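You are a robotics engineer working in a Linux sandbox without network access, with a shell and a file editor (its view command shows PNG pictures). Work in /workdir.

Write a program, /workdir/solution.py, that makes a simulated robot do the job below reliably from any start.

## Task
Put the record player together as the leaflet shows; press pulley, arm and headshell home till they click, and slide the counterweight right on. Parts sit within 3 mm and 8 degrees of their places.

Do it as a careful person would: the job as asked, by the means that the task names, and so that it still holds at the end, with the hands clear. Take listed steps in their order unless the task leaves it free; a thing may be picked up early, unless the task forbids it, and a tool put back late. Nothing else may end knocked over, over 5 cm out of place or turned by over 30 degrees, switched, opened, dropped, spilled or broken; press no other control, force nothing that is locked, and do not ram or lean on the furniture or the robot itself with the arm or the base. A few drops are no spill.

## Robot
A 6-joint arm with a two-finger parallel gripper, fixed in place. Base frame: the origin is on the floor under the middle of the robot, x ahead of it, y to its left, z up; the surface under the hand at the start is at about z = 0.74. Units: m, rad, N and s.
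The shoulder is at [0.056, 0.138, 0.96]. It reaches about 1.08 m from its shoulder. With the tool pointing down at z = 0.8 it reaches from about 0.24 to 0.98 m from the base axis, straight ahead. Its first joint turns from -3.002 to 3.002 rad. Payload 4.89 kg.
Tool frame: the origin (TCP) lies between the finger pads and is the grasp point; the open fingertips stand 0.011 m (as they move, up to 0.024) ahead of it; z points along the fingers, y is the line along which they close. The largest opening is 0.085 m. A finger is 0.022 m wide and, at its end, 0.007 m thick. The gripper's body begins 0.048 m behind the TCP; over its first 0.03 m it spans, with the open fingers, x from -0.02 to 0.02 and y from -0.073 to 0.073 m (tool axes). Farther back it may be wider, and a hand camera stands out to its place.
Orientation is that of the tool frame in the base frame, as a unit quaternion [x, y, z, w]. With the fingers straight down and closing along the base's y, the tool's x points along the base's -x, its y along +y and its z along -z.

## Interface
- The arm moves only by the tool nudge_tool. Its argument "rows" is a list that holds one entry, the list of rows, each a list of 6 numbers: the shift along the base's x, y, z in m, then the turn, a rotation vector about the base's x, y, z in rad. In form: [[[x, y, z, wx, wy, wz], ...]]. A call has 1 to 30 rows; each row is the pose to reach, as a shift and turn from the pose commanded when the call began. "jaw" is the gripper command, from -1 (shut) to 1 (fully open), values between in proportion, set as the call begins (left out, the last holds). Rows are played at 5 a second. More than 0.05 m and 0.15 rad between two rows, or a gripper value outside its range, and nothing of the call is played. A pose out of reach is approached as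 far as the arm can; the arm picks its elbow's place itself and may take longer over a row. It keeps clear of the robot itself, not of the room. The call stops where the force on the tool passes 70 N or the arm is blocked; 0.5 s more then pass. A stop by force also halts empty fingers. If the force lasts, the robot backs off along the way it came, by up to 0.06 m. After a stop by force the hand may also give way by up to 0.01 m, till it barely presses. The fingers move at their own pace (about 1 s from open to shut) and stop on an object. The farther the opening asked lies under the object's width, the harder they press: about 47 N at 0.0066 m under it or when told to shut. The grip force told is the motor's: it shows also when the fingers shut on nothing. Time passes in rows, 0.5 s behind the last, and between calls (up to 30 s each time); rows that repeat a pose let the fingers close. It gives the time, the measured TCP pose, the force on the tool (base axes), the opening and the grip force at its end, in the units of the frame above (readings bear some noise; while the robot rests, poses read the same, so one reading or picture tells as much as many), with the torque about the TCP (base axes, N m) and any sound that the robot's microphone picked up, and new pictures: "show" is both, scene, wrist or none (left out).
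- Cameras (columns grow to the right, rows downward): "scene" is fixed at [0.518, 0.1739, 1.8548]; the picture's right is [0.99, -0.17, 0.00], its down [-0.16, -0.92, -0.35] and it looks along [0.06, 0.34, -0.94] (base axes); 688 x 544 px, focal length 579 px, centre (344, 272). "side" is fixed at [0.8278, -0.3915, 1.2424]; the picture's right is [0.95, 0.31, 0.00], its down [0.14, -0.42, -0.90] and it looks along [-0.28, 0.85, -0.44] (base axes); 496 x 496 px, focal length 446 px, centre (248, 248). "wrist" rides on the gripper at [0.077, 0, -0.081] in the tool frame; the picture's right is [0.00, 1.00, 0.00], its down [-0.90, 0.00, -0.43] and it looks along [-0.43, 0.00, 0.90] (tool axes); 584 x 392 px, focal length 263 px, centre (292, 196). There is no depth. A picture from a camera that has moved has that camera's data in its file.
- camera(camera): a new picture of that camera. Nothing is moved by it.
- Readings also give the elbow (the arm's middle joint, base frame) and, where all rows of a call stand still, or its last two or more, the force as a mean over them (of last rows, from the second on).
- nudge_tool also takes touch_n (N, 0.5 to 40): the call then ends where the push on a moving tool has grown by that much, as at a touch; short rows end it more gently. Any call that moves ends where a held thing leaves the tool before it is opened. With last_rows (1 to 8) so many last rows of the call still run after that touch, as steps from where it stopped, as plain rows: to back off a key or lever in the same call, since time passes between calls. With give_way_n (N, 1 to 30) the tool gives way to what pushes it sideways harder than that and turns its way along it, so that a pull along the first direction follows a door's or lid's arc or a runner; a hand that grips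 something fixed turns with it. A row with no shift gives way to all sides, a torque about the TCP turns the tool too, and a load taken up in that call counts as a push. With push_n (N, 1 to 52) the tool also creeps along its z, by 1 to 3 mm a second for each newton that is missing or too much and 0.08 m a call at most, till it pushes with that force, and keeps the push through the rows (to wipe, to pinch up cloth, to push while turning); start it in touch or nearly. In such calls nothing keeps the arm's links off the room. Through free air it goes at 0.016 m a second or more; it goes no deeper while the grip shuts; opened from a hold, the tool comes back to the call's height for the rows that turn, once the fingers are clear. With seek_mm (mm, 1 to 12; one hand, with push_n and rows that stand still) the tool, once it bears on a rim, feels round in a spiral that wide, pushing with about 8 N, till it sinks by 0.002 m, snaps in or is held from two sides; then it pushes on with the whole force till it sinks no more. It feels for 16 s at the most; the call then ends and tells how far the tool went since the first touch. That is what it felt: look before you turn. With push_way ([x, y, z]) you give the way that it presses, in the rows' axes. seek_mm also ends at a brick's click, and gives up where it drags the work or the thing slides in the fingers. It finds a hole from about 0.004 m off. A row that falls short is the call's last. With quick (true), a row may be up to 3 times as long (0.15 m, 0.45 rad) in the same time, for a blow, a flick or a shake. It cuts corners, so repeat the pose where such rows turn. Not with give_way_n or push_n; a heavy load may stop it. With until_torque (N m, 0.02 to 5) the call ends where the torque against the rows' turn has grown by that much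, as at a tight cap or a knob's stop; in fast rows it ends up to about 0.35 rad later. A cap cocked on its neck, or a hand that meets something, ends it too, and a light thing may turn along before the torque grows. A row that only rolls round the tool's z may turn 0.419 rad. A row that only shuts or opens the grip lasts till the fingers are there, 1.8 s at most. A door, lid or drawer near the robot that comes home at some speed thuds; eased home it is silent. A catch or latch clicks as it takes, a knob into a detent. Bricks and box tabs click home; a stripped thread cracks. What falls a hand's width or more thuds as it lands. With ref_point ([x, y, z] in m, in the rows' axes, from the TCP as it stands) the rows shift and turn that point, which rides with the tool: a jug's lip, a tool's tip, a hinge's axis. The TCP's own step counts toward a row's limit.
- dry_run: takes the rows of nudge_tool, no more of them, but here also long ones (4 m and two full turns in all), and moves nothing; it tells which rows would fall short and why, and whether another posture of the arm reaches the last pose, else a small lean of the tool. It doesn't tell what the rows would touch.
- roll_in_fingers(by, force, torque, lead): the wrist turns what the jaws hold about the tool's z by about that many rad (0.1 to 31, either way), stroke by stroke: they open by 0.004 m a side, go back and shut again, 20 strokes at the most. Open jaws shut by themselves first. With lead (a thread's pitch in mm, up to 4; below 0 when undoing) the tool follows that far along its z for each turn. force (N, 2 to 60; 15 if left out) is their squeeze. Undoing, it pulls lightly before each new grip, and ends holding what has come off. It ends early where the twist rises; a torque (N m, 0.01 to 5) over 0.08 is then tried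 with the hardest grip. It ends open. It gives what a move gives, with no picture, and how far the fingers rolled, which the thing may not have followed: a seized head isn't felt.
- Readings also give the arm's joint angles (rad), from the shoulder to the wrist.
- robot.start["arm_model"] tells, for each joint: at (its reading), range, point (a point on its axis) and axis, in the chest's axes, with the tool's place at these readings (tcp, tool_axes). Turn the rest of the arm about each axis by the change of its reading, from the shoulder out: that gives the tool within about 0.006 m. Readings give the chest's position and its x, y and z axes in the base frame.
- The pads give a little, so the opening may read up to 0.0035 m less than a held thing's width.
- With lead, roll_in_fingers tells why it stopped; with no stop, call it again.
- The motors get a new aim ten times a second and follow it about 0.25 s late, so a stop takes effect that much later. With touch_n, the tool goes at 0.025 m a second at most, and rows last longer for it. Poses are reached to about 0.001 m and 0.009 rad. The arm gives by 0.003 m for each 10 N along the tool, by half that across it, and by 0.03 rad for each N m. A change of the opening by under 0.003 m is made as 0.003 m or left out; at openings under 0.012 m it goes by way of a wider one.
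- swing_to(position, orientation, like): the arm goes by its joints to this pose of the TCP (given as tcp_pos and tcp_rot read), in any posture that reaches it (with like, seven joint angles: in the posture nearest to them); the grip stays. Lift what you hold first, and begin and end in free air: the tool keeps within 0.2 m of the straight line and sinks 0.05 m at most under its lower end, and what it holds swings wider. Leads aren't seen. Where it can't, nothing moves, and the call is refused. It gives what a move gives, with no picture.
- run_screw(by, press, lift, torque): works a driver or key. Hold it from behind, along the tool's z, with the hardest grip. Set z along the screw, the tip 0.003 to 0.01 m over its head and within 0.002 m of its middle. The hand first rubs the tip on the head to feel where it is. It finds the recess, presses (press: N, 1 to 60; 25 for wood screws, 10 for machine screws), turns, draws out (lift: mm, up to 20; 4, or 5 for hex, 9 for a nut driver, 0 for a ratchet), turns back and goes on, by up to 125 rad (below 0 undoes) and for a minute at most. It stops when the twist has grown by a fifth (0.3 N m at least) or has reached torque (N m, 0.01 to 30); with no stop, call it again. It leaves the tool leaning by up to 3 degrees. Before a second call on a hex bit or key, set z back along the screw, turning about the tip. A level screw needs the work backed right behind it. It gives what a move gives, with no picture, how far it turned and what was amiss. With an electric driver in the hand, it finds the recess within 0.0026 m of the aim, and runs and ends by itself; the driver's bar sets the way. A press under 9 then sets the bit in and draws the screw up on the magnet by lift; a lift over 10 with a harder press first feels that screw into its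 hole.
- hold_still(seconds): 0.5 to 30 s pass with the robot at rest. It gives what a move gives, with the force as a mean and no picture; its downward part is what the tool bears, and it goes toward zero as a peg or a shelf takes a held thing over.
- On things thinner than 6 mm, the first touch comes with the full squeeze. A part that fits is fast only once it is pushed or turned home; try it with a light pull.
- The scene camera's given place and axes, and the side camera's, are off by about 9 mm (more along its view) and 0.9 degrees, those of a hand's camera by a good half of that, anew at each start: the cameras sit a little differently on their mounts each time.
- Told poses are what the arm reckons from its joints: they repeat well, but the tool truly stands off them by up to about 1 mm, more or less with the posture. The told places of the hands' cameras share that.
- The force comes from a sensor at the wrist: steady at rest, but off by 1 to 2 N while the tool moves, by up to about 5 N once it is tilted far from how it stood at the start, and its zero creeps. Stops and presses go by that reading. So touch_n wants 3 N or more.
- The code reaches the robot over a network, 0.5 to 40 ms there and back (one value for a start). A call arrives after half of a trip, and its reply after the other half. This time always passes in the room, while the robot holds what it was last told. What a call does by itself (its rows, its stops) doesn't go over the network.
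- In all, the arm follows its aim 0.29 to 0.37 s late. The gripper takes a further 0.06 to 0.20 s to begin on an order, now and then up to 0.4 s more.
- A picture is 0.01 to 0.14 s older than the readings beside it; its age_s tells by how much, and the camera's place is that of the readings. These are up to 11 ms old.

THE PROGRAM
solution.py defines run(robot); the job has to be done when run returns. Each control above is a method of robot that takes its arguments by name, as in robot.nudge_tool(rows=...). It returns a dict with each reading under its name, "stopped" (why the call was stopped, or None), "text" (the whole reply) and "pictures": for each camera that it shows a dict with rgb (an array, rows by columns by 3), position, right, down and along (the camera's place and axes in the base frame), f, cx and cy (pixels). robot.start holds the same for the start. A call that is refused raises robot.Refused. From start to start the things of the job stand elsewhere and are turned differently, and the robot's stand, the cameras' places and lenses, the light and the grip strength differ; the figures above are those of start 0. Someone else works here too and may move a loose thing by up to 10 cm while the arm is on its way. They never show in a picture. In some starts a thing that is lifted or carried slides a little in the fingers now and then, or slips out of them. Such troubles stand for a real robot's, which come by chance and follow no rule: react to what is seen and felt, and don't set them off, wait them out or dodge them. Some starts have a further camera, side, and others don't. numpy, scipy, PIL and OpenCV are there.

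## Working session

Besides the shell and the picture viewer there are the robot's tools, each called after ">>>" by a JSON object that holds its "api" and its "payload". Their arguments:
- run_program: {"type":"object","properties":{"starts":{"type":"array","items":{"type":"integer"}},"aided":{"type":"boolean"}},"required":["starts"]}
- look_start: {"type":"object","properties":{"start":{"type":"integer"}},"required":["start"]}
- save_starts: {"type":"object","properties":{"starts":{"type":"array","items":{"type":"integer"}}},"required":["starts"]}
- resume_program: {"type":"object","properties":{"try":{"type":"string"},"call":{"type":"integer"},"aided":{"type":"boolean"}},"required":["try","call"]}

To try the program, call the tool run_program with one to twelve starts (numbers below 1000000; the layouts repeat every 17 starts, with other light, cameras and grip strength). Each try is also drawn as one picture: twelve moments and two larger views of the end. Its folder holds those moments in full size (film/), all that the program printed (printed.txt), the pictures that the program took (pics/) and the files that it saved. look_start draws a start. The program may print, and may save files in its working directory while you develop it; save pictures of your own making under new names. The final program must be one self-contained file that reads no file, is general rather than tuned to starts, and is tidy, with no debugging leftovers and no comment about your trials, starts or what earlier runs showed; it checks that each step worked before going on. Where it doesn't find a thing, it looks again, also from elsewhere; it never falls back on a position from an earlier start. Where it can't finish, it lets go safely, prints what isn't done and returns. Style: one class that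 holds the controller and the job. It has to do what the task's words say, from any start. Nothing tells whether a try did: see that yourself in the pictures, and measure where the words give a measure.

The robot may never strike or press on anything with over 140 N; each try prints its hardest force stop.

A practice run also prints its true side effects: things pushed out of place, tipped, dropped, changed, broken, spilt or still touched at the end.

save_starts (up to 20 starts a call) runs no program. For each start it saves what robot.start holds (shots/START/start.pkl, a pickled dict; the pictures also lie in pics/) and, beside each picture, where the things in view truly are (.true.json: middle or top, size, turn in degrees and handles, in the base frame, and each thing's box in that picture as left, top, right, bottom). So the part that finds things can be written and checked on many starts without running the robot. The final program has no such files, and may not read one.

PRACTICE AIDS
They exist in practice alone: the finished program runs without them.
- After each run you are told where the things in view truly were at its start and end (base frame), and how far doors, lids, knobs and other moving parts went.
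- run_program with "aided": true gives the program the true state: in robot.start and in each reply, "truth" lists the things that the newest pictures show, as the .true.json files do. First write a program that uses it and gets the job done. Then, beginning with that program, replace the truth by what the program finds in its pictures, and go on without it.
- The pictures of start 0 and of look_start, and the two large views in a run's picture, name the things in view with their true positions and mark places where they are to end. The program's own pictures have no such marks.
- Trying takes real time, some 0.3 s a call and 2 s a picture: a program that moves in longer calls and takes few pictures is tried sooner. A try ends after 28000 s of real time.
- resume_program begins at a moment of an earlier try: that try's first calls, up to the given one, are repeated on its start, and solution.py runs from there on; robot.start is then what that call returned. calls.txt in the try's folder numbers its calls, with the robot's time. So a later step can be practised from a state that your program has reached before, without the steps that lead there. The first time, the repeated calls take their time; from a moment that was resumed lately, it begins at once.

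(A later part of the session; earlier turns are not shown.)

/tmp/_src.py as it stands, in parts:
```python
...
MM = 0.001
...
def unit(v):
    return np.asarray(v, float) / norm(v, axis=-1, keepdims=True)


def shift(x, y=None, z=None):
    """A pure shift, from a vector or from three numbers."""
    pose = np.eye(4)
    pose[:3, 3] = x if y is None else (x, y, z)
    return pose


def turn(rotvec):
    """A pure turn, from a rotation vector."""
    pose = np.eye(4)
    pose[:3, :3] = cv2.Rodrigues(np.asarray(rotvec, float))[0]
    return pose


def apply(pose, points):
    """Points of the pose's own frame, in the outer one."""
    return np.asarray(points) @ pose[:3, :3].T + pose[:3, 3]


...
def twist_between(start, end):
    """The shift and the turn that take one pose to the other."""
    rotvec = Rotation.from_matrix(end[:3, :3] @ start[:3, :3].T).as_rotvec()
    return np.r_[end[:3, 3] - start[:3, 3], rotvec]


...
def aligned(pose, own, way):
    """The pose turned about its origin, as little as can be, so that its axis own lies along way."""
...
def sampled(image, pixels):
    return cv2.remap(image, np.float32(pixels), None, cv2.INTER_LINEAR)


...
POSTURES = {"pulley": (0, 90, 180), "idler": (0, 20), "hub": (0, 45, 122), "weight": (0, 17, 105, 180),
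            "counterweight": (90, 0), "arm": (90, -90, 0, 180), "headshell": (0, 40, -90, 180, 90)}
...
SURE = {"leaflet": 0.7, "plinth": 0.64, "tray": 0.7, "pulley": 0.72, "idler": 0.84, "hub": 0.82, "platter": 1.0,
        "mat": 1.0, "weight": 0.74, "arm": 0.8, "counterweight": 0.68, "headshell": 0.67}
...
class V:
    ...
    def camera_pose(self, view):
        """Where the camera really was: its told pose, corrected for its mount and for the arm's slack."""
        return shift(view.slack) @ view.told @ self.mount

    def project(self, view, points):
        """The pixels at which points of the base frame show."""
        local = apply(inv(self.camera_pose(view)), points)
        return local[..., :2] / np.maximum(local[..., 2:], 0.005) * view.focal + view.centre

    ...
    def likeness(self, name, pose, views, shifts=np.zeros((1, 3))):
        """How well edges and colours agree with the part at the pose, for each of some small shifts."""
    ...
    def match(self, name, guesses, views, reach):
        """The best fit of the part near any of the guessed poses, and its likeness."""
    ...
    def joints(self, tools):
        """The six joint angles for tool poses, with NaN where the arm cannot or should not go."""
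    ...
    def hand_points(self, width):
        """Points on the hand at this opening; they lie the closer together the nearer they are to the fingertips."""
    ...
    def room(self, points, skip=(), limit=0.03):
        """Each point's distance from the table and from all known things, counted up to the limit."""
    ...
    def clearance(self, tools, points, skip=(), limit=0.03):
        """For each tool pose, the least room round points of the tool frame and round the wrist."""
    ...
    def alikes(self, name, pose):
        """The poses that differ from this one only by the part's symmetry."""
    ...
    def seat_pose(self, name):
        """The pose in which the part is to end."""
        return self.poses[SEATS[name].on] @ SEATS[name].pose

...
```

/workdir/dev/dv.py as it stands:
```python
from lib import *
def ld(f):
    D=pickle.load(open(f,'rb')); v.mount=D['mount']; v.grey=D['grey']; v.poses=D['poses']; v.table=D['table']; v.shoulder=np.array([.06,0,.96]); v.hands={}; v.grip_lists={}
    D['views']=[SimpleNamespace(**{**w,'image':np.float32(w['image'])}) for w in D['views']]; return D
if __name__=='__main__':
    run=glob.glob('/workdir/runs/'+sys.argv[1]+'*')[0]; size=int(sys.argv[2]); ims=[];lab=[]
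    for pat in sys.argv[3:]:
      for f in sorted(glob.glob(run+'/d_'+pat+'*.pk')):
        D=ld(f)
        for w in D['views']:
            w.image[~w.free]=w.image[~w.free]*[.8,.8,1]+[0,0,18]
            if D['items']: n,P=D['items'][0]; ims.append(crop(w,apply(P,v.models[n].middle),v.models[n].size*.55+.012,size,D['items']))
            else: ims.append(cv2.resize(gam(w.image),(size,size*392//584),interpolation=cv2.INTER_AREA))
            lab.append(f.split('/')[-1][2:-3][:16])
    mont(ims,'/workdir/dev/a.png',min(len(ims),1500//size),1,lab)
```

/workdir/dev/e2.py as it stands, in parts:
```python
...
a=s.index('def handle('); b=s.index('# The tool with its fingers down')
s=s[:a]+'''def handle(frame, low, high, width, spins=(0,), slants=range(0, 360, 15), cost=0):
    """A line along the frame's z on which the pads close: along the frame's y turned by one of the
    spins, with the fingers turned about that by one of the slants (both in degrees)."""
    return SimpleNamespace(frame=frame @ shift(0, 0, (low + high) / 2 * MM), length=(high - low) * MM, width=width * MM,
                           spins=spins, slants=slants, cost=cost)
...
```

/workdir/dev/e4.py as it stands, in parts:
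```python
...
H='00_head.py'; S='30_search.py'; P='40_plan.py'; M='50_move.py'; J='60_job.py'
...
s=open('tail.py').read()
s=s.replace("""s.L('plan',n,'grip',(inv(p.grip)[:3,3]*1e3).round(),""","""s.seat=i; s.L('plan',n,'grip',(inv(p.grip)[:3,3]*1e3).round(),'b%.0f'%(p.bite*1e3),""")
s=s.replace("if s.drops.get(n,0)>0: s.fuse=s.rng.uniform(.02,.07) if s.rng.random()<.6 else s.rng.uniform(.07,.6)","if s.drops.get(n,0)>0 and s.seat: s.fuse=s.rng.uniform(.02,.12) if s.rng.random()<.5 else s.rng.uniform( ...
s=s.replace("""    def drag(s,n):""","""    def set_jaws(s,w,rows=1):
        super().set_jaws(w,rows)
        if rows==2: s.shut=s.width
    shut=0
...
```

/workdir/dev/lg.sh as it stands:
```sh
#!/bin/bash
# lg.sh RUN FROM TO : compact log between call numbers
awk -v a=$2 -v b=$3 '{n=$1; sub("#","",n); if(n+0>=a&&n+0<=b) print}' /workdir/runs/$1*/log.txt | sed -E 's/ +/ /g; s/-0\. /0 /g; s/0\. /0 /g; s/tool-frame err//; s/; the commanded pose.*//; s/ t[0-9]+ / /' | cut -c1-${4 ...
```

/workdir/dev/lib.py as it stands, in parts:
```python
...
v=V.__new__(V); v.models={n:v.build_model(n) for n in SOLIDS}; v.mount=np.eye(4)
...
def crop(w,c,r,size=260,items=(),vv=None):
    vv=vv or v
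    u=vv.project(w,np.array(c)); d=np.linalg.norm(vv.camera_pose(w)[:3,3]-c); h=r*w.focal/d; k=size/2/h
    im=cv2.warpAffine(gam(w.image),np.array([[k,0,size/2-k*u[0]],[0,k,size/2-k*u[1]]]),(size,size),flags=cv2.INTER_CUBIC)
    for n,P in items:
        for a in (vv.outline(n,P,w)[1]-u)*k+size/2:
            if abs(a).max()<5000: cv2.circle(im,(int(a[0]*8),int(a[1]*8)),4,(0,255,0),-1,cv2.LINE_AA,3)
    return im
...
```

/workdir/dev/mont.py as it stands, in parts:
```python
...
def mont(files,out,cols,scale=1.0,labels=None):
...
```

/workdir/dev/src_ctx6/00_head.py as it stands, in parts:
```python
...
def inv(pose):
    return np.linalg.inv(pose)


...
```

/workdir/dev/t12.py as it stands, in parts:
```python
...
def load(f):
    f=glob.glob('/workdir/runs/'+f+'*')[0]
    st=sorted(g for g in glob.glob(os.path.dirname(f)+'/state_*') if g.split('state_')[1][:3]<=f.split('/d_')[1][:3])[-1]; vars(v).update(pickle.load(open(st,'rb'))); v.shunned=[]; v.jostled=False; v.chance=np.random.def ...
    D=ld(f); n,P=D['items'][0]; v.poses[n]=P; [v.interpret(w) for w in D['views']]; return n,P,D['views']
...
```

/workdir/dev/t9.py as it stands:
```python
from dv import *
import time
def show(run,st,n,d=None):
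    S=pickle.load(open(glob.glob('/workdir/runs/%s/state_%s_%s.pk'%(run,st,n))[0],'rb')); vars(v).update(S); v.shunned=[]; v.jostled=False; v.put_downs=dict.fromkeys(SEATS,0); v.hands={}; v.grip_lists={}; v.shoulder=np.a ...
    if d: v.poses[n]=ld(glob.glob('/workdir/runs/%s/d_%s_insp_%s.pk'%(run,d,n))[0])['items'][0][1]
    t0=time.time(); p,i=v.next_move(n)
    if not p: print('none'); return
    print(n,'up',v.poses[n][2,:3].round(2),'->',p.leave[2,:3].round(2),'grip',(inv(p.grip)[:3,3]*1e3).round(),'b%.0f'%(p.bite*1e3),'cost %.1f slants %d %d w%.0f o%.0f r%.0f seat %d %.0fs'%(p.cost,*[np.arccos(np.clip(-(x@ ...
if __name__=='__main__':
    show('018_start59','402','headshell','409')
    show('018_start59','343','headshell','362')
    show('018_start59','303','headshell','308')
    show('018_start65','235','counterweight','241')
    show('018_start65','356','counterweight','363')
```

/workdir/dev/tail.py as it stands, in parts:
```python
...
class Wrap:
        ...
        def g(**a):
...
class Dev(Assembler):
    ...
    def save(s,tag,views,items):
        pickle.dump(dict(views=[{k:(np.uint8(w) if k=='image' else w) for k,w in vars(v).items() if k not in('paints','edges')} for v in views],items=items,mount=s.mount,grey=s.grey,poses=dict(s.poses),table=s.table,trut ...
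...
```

View /workdir/dev/a.png

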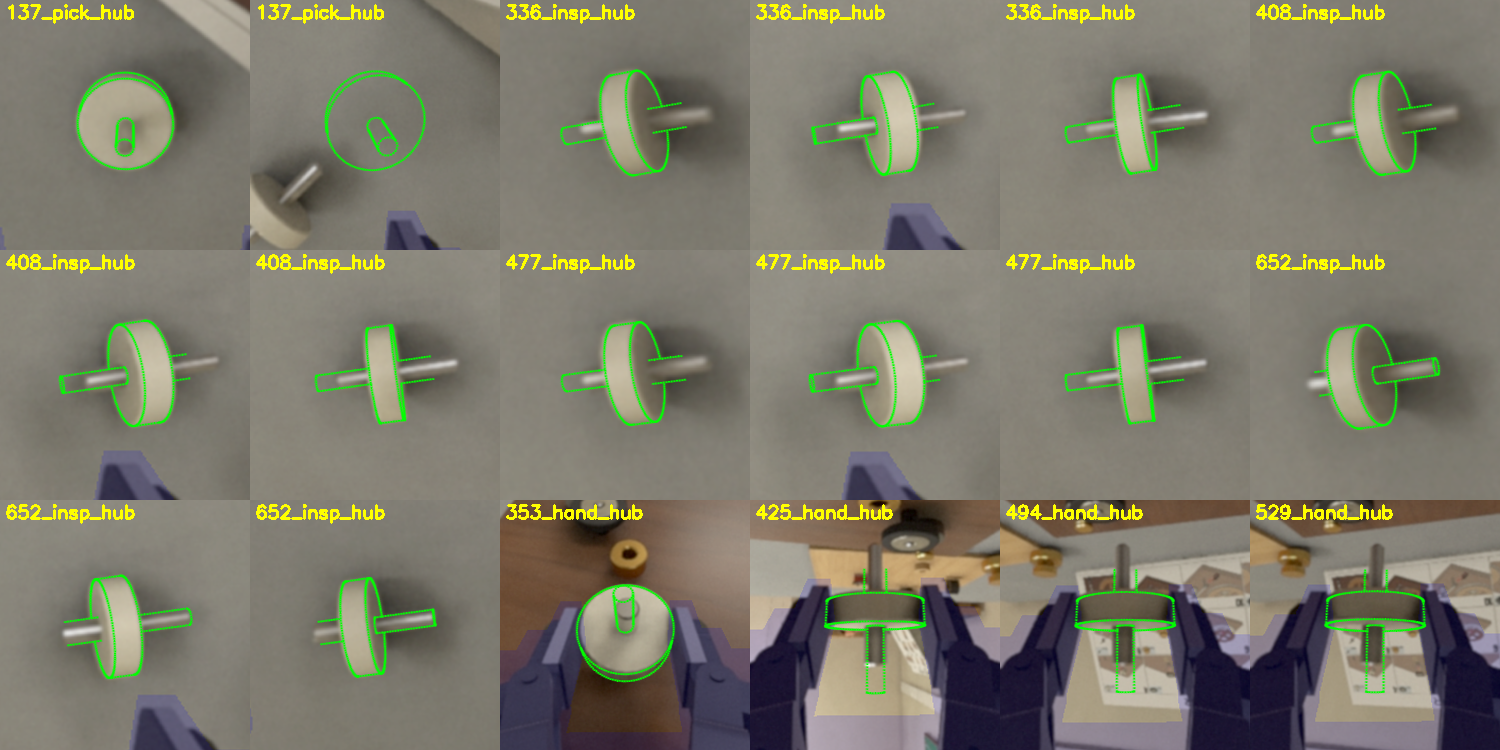

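```bash
cd /workdir/dev; export OMP_NUM_THREADS=1 OPENBLAS_NUM_THREADS=1; sed -n '492,497p;527,536p' ../runs/026_start312/calls.txt | tr '\n' ';'; echo; cat > t13.py <<'P'
from t12 import *
for f in ('425','494','529','567'):
    n,P,W=load('026_start312/d_%s_hand'%f); D=ld(glob.glob('/workdir/runs/026_start312/d_%s_hand*'%f)[0]); g=D['grip']; T=W[0].tool
    S=v.seat_pose('hub'); end=min((a@g for a in v.alikes('hub',S)),key=lambda e:np.linalg.norm(twist_between(e,T)[3:]))
    end=aligned(T@inv(g),Z,S[:3,2]); end[:3,3]=S[:3,3]; end=end@g
    for up in (0,.0175,.027):
        t=shift(up*Z)@end; H=v.hand_points(.042); R=v.room(apply(t,H),('hub',))
        print(f,'p',t[:3,3]*1e3,'joints',v.joints(t[None])[0],'room %.1f'%(R.min()*1e3),'at',H[R.argmin()]*1e3,'links %.1f'%(v.clearance(t[None],H,('hub',))[0]*1e3),'z',t[:3,2])
P
python3 t13.py; python3 - <<'P'
from PIL import Image
W=Image.new('RGB',(1168,784))
for i,k in enumerate((492,494,527,529)):
    import glob
    f=[g for g in sorted(glob.glob('/workdir/runs/026_start312/pics/*_wrist.png')) if int(g.split('/')[-1][:3])<=k][-1]; print(f)
    W.paste(Image.open(f),(i%2*584,i//2*392))
W.save('/workdir/dev/a.png')
P
```

```text
492 1118.5 s camera;493 1120.5 s nudge_tool;494 1120.5 s camera;495 1123.7 s nudge_tool;496 1125.2 s hold_still;497 1126.1 s nudge_tool;527 1199.6 s camera;528 1201.7 s nudge_tool;529 1201.7 s camera;530 1204.8 s nudge_tool;531 1205.3 s nudge_tool;532 1206.0 s nudge_tool;533 1207.5 s hold_still;534 1208.3 s nudge_tool;535 1208.9 s hold_still;536 1214.5 s nudge_tool;
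425 p [549.77  23.5  818.03] joints [ 0.13  0.5   2.17 -0.04  2.36  1.52] room 5.2 at [-11.    21.    22.43] links 5.2 z [ 0.12 -0.7  -0.7 ]
425 p [549.77  23.5  835.53] joints [ 0.13  0.46  2.17 -0.04  2.36  1.52] room 15.9 at [ 11.   -21.    22.43] links 15.9 z [ 0.12 -0.7  -0.7 ]
425 p [549.77  23.5  845.03] joints [ 0.13  0.43  2.16 -0.04  2.36  1.52] room 22.8 at [ 5.21 21.   22.43] links 22.8 z [ 0.12 -0.7  -0.7 ]
494 p [539.63  14.78 821.01] joints [-0.18  0.59  2.57 -0.78  1.7   0.13] room 3.0 at [112.   0. -82.] links 3.0 z [ 0.66 -0.26 -0.7 ]
494 p [539.63  14.78 838.51] joints [-0.18  0.52  2.58 -0.78  1.7   0.13] room 3.0 at [112.   0. -82.] links 3.0 z [ 0.66 -0.26 -0.7 ]
494 p [539.63  14.78 848.01] joints [-0.18  0.48  2.58 -0.78  1.7   0.13] room 0.0 at [112.   0. -98.] links 0.0 z [ 0.66 -0.26 -0.7 ]
529 p [540.65  15.98 820.9 ] joints [-0.18  0.58  2.56 -0.77  1.71  0.13] room 3.0 at [112.   0. -82.] links 3.0 z [ 0.65 -0.26 -0.71]
529 p [540.65  15.98 838.4 ] joints [-0.18  0.5   2.57 -0.77  1.71  0.13] room 3.0 at [112.   0. -82.] links 3.0 z [ 0.65 -0.26 -0.71]
529 p [540.65  15.98 847.9 ] joints [-0.18  0.46  2.57 -0.77  1.71  0.13] room -0.1 at [112.   0. -98.] links -0.1 z [ 0.65 -0.26 -0.71]
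567 p [561.57  -0.62 817.8 ] joints [-0.46  0.74  1.53  1.02  1.19  0.22] room 3.1 at [-14.   -21.   -13.57] links 3.1 z [-0.54  0.68 -0.49]
567 p [561.57  -0.62 835.3 ] joints [-0.46  0.72  1.52  1.02  1.19  0.22] room 18.0 at [-11.   -21.    22.43] links 18.0 z [-0.54  0.68 -0.49]
567 p [561.57  -0.62 844.8 ] joints [-0.46  0.7   1.51  1.02  1.19  0.22] room 25.8 at [-11.  -21.    8.1] links 25.8 z [-0.54  0.68 -0.49]
/workdir/runs/026_start312/pics/492_wrist.png
/workdir/runs/026_start312/pics/494_wrist.png
/workdir/runs/026_start312/pics/523_wrist.png
/workdir/runs/026_start312/pics/528_wrist.png
```

View /workdir/dev/a.png

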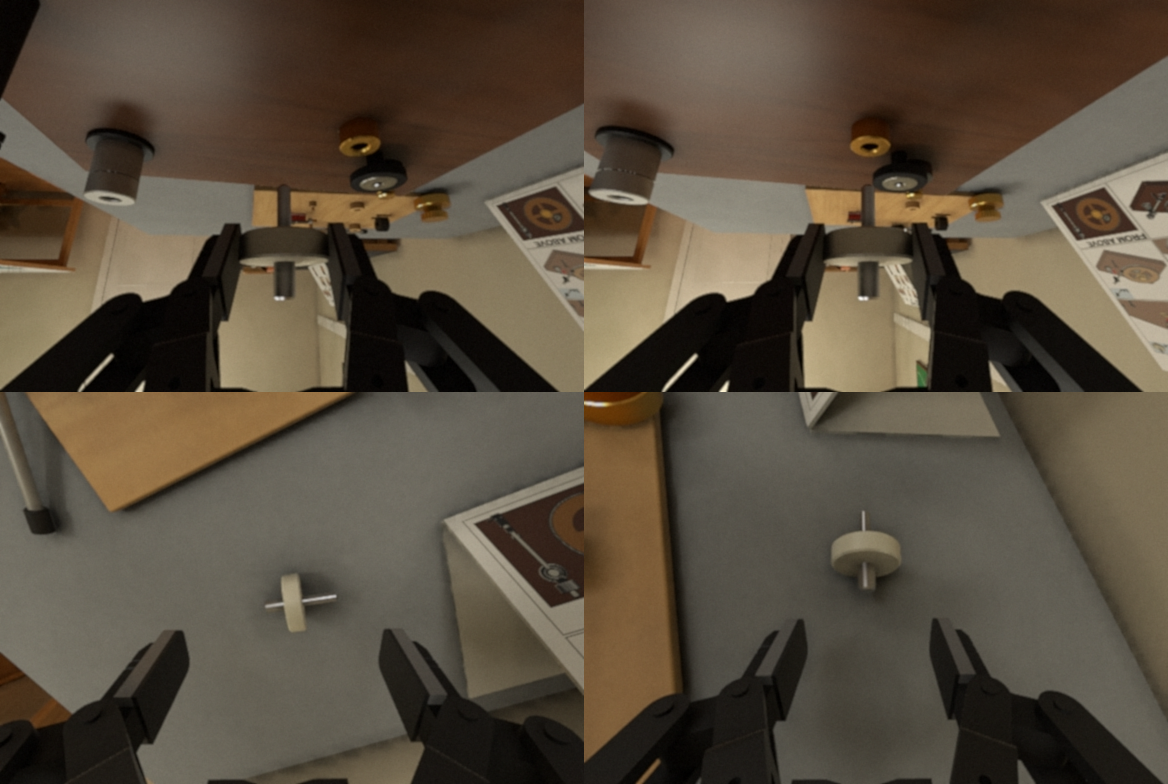

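```bash
cd /workdir/dev; export OMP_NUM_THREADS=1 OPENBLAS_NUM_THREADS=1
./lg.sh 026_start313 330 500 150 | grep -E "counterweight" ; cat > t14.py <<'P'
from dv import *
ims=[];lab=[]
for f in sorted(glob.glob('/workdir/runs/026_start313/d_*counterweight.pk')):
    D=ld(f); n,P=D['items'][0]
    for w in D['views'][:2]: ims.append(crop(w,apply(P,v.models[n].middle),.028,214)); lab.append(f.split('/')[-1][2:10])
mont(ims[:21],'/workdir/dev/a.png',7,1,lab[:21])
P
python3 t14.py
```

```text
#355 inspect counterweight 0.90 [903.7 127. 767. ] up [-1.0, 0.0, 0.0] 
#355 plan counterweight grip [ 0 0 17.] b7 cost 0.1 slants 0 0 w30 o46 r46 seat 1 3s
#364 pick counterweight l 0.89 w 30.1
#366 SETBACK the counterweight slipped out of the fingers
#374 inspect counterweight 0.05 [714.6 154.8 754.7] up [-1.0, 0.0, 0.0] 
#386 inspect counterweight 0.65 [584.6 212.6 755.7] up [-1.0, 0.0, 0.0] 
#386 plan counterweight grip [-3. 0 21.] b18 cost 0.9 slants 0 0 w18 o34 r34 seat 0 5s
#396 pick counterweight l 0.75 w 17.8
#409 inspect counterweight 0.87 [ 60.2 550.6 755. ] up [0.0, 1.0, 0.0] 
#409 plan counterweight grip [ 0 0 17.] b7 cost 0.2 slants 0 0 w30 o46 r46 seat 1 2s
#418 pick counterweight l 0.94 w 29.7
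#439 inspect counterweight 0.65 [491.3 178.6 843.4] up [-0.0, -1.0, 0.0] misfit [-0.4 0.3 0.2]
#472 DOUBT {'mat', 'counterweight', 'arm', 'weight'}
#496 inspect counterweight 0.64 [491.4 178.8 843.4] up [-0.0, -1.0, 0.0] misfit [0.1 1.5 0.1]
#497 END ['pulley', 'idler', 'hub', 'platter', 'mat', 'weight', 'arm', 'counterweight', 'headshell'] real 1398 {'nudge_tool': (350, 891), 'camera': (1
```

View /workdir/dev/a.png

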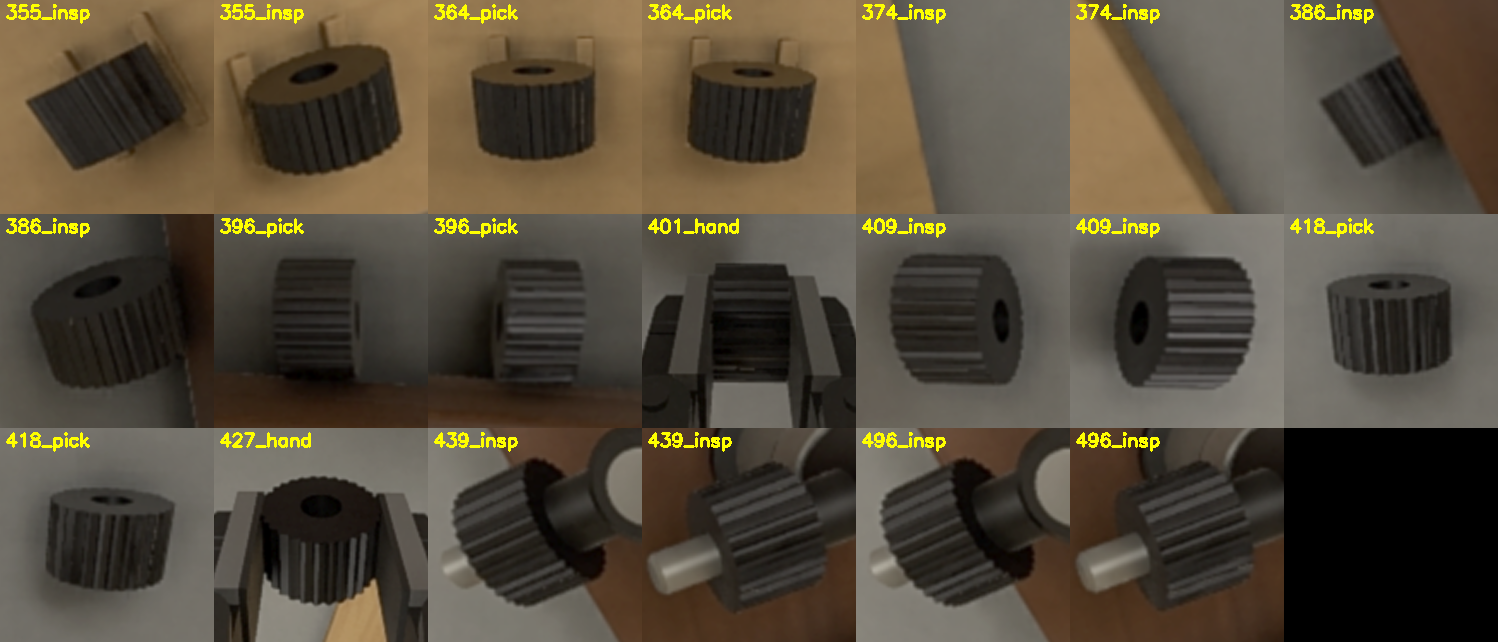

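```bash
cd /workdir/dev; export OMP_NUM_THREADS=1 OPENBLAS_NUM_THREADS=1; cat > t15.py <<'P'
from dv import *
v.done=[]; v.calibrated=True; v.brought=set()
c=shift(0,0,21.15*MM); flip=c@turn(np.pi*Y)@inv(c)
def rodness(P,W):
    out=[]
    for side in (1,-1):
        tot=[]
        for w in W:
            eye=apply(inv(P),v.camera_pose(w)[:3,3]); across=unit(np.cross(eye,Z))
            pts=np.array([[ (21.15+side*d)*MM*Z+a*MM*across for a in np.arange(-6,6.1,1.)] for d in (23,25,27,29)])
            px=v.project(w,apply(P,pts)); s=np.log(sampled(w.image[...,1],px)+4).mean(0)
            tot.append(np.ptp(s-np.linspace(s[0],s[-1],len(s))))
        out.append(tot)
    return np.array(out)
for f in sorted(glob.glob('/workdir/runs/0[12]*/d_*insp_hub.pk')):
    D=ld(f); n,P=D['items'][0]; W=D['views']
    if P[2,2]>.97: continue
    l=v.likeness(n,P,W)[0]
    if l<.55: continue
    Q,m=v.match(n,[P@flip],W,.0015)
    print(f[14:34],'up %.2f'%P[2,2],'l %.2f flip %.2f'%(l,m),'rod',rodness(P,W).mean(1))
P
python3 t15.py; cat > t16.py <<'P'
from dv import *
v.done=[]; v.calibrated=True; v.brought=set()
R={}
for f in sorted(glob.glob('/workdir/runs/0[12]*/d_*pick_*.pk')):
    if f[14:17]<'017': continue
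    D=ld(f); n,P=D['items'][0]; W=D['views']
    if len(W)!=2: continue
    st=sorted(g for g in glob.glob(os.path.dirname(f)+'/state_*') if g.split('state_')[1][:3]<=f.split('/d_')[1][:3])
    v.done=pickle.load(open(st[-1],'rb'))['done'] if st else []
    try: l=[v.likeness(n,P,x)[0]/SURE[n] for x in (W,W[:1],W[1:])]
    except Exception as e: continue
    if l[0]>.6: R.setdefault(n,[]).append((round(l[2]/l[0],2),round(l[2],2),f[14:34]))
for n,r in R.items(): print(n,len(r),sorted(r)[:3])
P
python3 t16.py
```

```text
013_start38/d_208_in up 0.72 l 0.78 flip 0.74 rod [0.44 0.04]
014_start39/d_239_in up -0.58 l 0.73 flip 0.65 rod [0.77 0.23]
014_start39/d_272_in up -0.57 l 0.66 flip 0.55 rod [0.21 0.6 ]
014_start39/d_294_in up 0.72 l 0.86 flip 0.76 rod [0.43 0.08]
020_start87/d_222_in up 0.71 l 1.01 flip 0.96 rod [0.58 0.03]
020_start87/d_243_in up 0.71 l 0.91 flip 0.81 rod [1.1  0.18]
020_start88/d_188_in up 0.70 l 0.96 flip 0.89 rod [0.32 0.09]
020_start88/d_221_in up -0.57 l 0.97 flip 0.84 rod [0.22 0.09]
020_start88/d_246_in up 0.70 l 1.00 flip 0.93 rod [0.39 0.06]
020_start89/d_207_in up 0.72 l 0.80 flip 0.73 rod [0.66 0.06]
020_start89/d_231_in up 0.71 l 0.99 flip 0.92 rod [0.69 0.15]
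020_start91/d_203_in up 0.72 l 0.80 flip 0.73 rod [0.54 0.06]
020_start91/d_238_in up 0.00 l 0.74 flip 0.67 rod [0.59 0.04]
020_start91/d_262_in up 0.71 l 0.71 flip 0.65 rod [0.93 0.18]
020_start92/d_240_in up -0.58 l 0.70 flip 0.63 rod [0.95 0.06]
020_start92/d_264_in up 0.70 l 0.76 flip 0.74 rod [0.49 0.02]
020_start92/d_299_in up -0.58 l 0.76 flip 0.66 rod [0.6  0.02]
020_start92/d_320_in up 0.70 l 0.85 flip 0.76 rod [0.53 0.05]
020_start93/d_214_in up -0.71 l 0.87 flip 0.95 rod [0.05 0.37]
020_start93/d_234_in up -0.71 l 0.90 flip 0.97 rod [0.11 0.38]
020_start93/d_259_in up -0.56 l 0.83 flip 0.73 rod [0.09 0.27]
020_start93/d_278_in up 0.71 l 0.87 flip 0.76 rod [0.31 0.05]
020_start93/d_311_in up -0.57 l 0.93 flip 0.82 rod [0.02 0.08]
020_start93/d_341_in up 0.71 l 1.00 flip 0.92 rod [0.35 0.03]
021_start96/d_076_in up 0.71 l 0.84 flip 0.75 rod [0.26 0.05]
026_start312/d_336_i up -0.00 l 0.66 flip 0.72 rod [0.09 0.84]
026_start312/d_408_i up 0.00 l 0.66 flip 0.71 rod [0.07 0.84]
026_start312/d_477_i up 0.00 l 0.63 flip 0.69 rod [0.07 0.84]
026_start312/d_512_i up 0.00 l 0.65 flip 0.72 rod [0.07 0.86]
026_start312/d_550_i up 0.00 l 0.67 flip 0.71 rod [0.07 0.83]
026_start312/d_626_i up 0.00 l 0.60 flip 0.66 rod [0.09 0.84]
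026_start312/d_652_i up 0.00 l 0.71 flip 0.62 rod [0.88 0.11]
pulley 33 [(np.float64(0.6), np.float64(0.67), '020_start87/d_083_pi'), (np.float64(0.77), np.float64(0.71), '026_start316/d_072_p'), (np.float64(0.79), np.float64(0.96), '020_start88/d_060_pi')]
idler 30 [(np.float64(0.82), np.float64(0.95), '020_start91/d_147_pi'), (np.float64(0.82), np.float64(0.96), '020_start93/d_141_pi'), (np.float64(0.82), np.float64(0.98), '019_start82/d_105_pi')]
hub 58 [(np.float64(0.05), np.float64(0.03), '026_start312/d_137_p'), (np.float64(0.71), np.float64(0.7), '020_start92/d_329_pi'), (np.float64(0.75), np.float64(0.77), '020_start92/d_273_pi')]
platter 45 [(np.float64(0.75), np.float64(0.86), '019_start86/d_193_pi'), (np.float64(0.75), np.float64(0.87), '026_start313/d_163_p'), (np.float64(0.75), np.float64(0.88), '020_start88/d_285_pi')]
mat 66 [(np.float64(0.61), np.float64(0.67), '021_start95/d_237_pi'), (np.float64(0.7), np.float64(0.77), '021_start96/d_200_pi'), (np.float64(0.73), np.float64(0.78), '021_start96/d_259_pi')]
weight 54 [(np.float64(0.8), np.float64(0.85), '021_start95/d_346_pi'), (np.float64(0.8), np.float64(0.95), '017_start63/d_229_pi'), (np.float64(0.81), np.float64(0.85), '020_start92/d_591_pi')]
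arm 116 [(np.float64(0.48), np.float64(0.52), '018_start66/d_082_pi'), (np.float64(0.49), np.float64(0.54), '018_start66/d_154_pi'), (np.float64(0.5), np.float64(0.52), '022_start111/d_223_p')]
counterweight 57 [(np.float64(0.64), np.float64(0.94), '018_start65/d_637_pi'), (np.float64(0.65), np.float64(0.39), '018_start65/d_308_pi'), (np.float64(0.71), np.float64(1.03), '018_start65/d_372_pi')]
headshell 117 [(np.float64(0.59), np.float64(0.78), '022_start111/d_509_p'), (np.float64(0.7), np.float64(0.48), '022_start110/d_660_p'), (np.float64(0.74), np.float64(0.76), '018_start67/d_320_pi')]
```

```bash
cd /workdir; ls; ls src dev; wc -l src/*.py
```

```text
build.py
dev
pics
runs
shots
solution.py
src
start0
dev:
a.png
b.png
base.py
br.sh
c.png
chk.py
col.pk
d.png
diff.py
dv.py
e1.py
e10.py
e11.py
e12.py
e13.py
e14.py
e2.py
e3.py
e4.py
e5.py
e6.py
e7.py
e8.py
e9.py
ed.py
final_a.py
final_b.py
fit0.py
g1.py
g2.py
g3.py
g4.py
leaf.png
lg.sh
lib.py
lstat.py
m0.png
m12.png
m6.png
mont.py
ms.png
mstat.py
pl.pkl
src_ctx6
stock_tail.py
t0.py
t1.png
t1.py
t10.py
t11.py
t12.py
t13.py
t14.py
t15.py
t16.py
t2.png
t2.py
t3.png
t3.py
t4.png
t4.py
t5.png
t5.py
t6.py
t7.py
t8.py
t9.py
tail.py
tc.py
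ts.py
ts2.py
vw.py
x1.py

src:
00_head.py
10_init.py
20_see.py
30_search.py
40_plan.py
50_move.py
60_job.py
   267 src/00_head.py
    23 src/10_init.py
   247 src/20_see.py
   391 src/30_search.py
   287 src/40_plan.py
   322 src/50_move.py
   422 src/60_job.py
  1959 total
```

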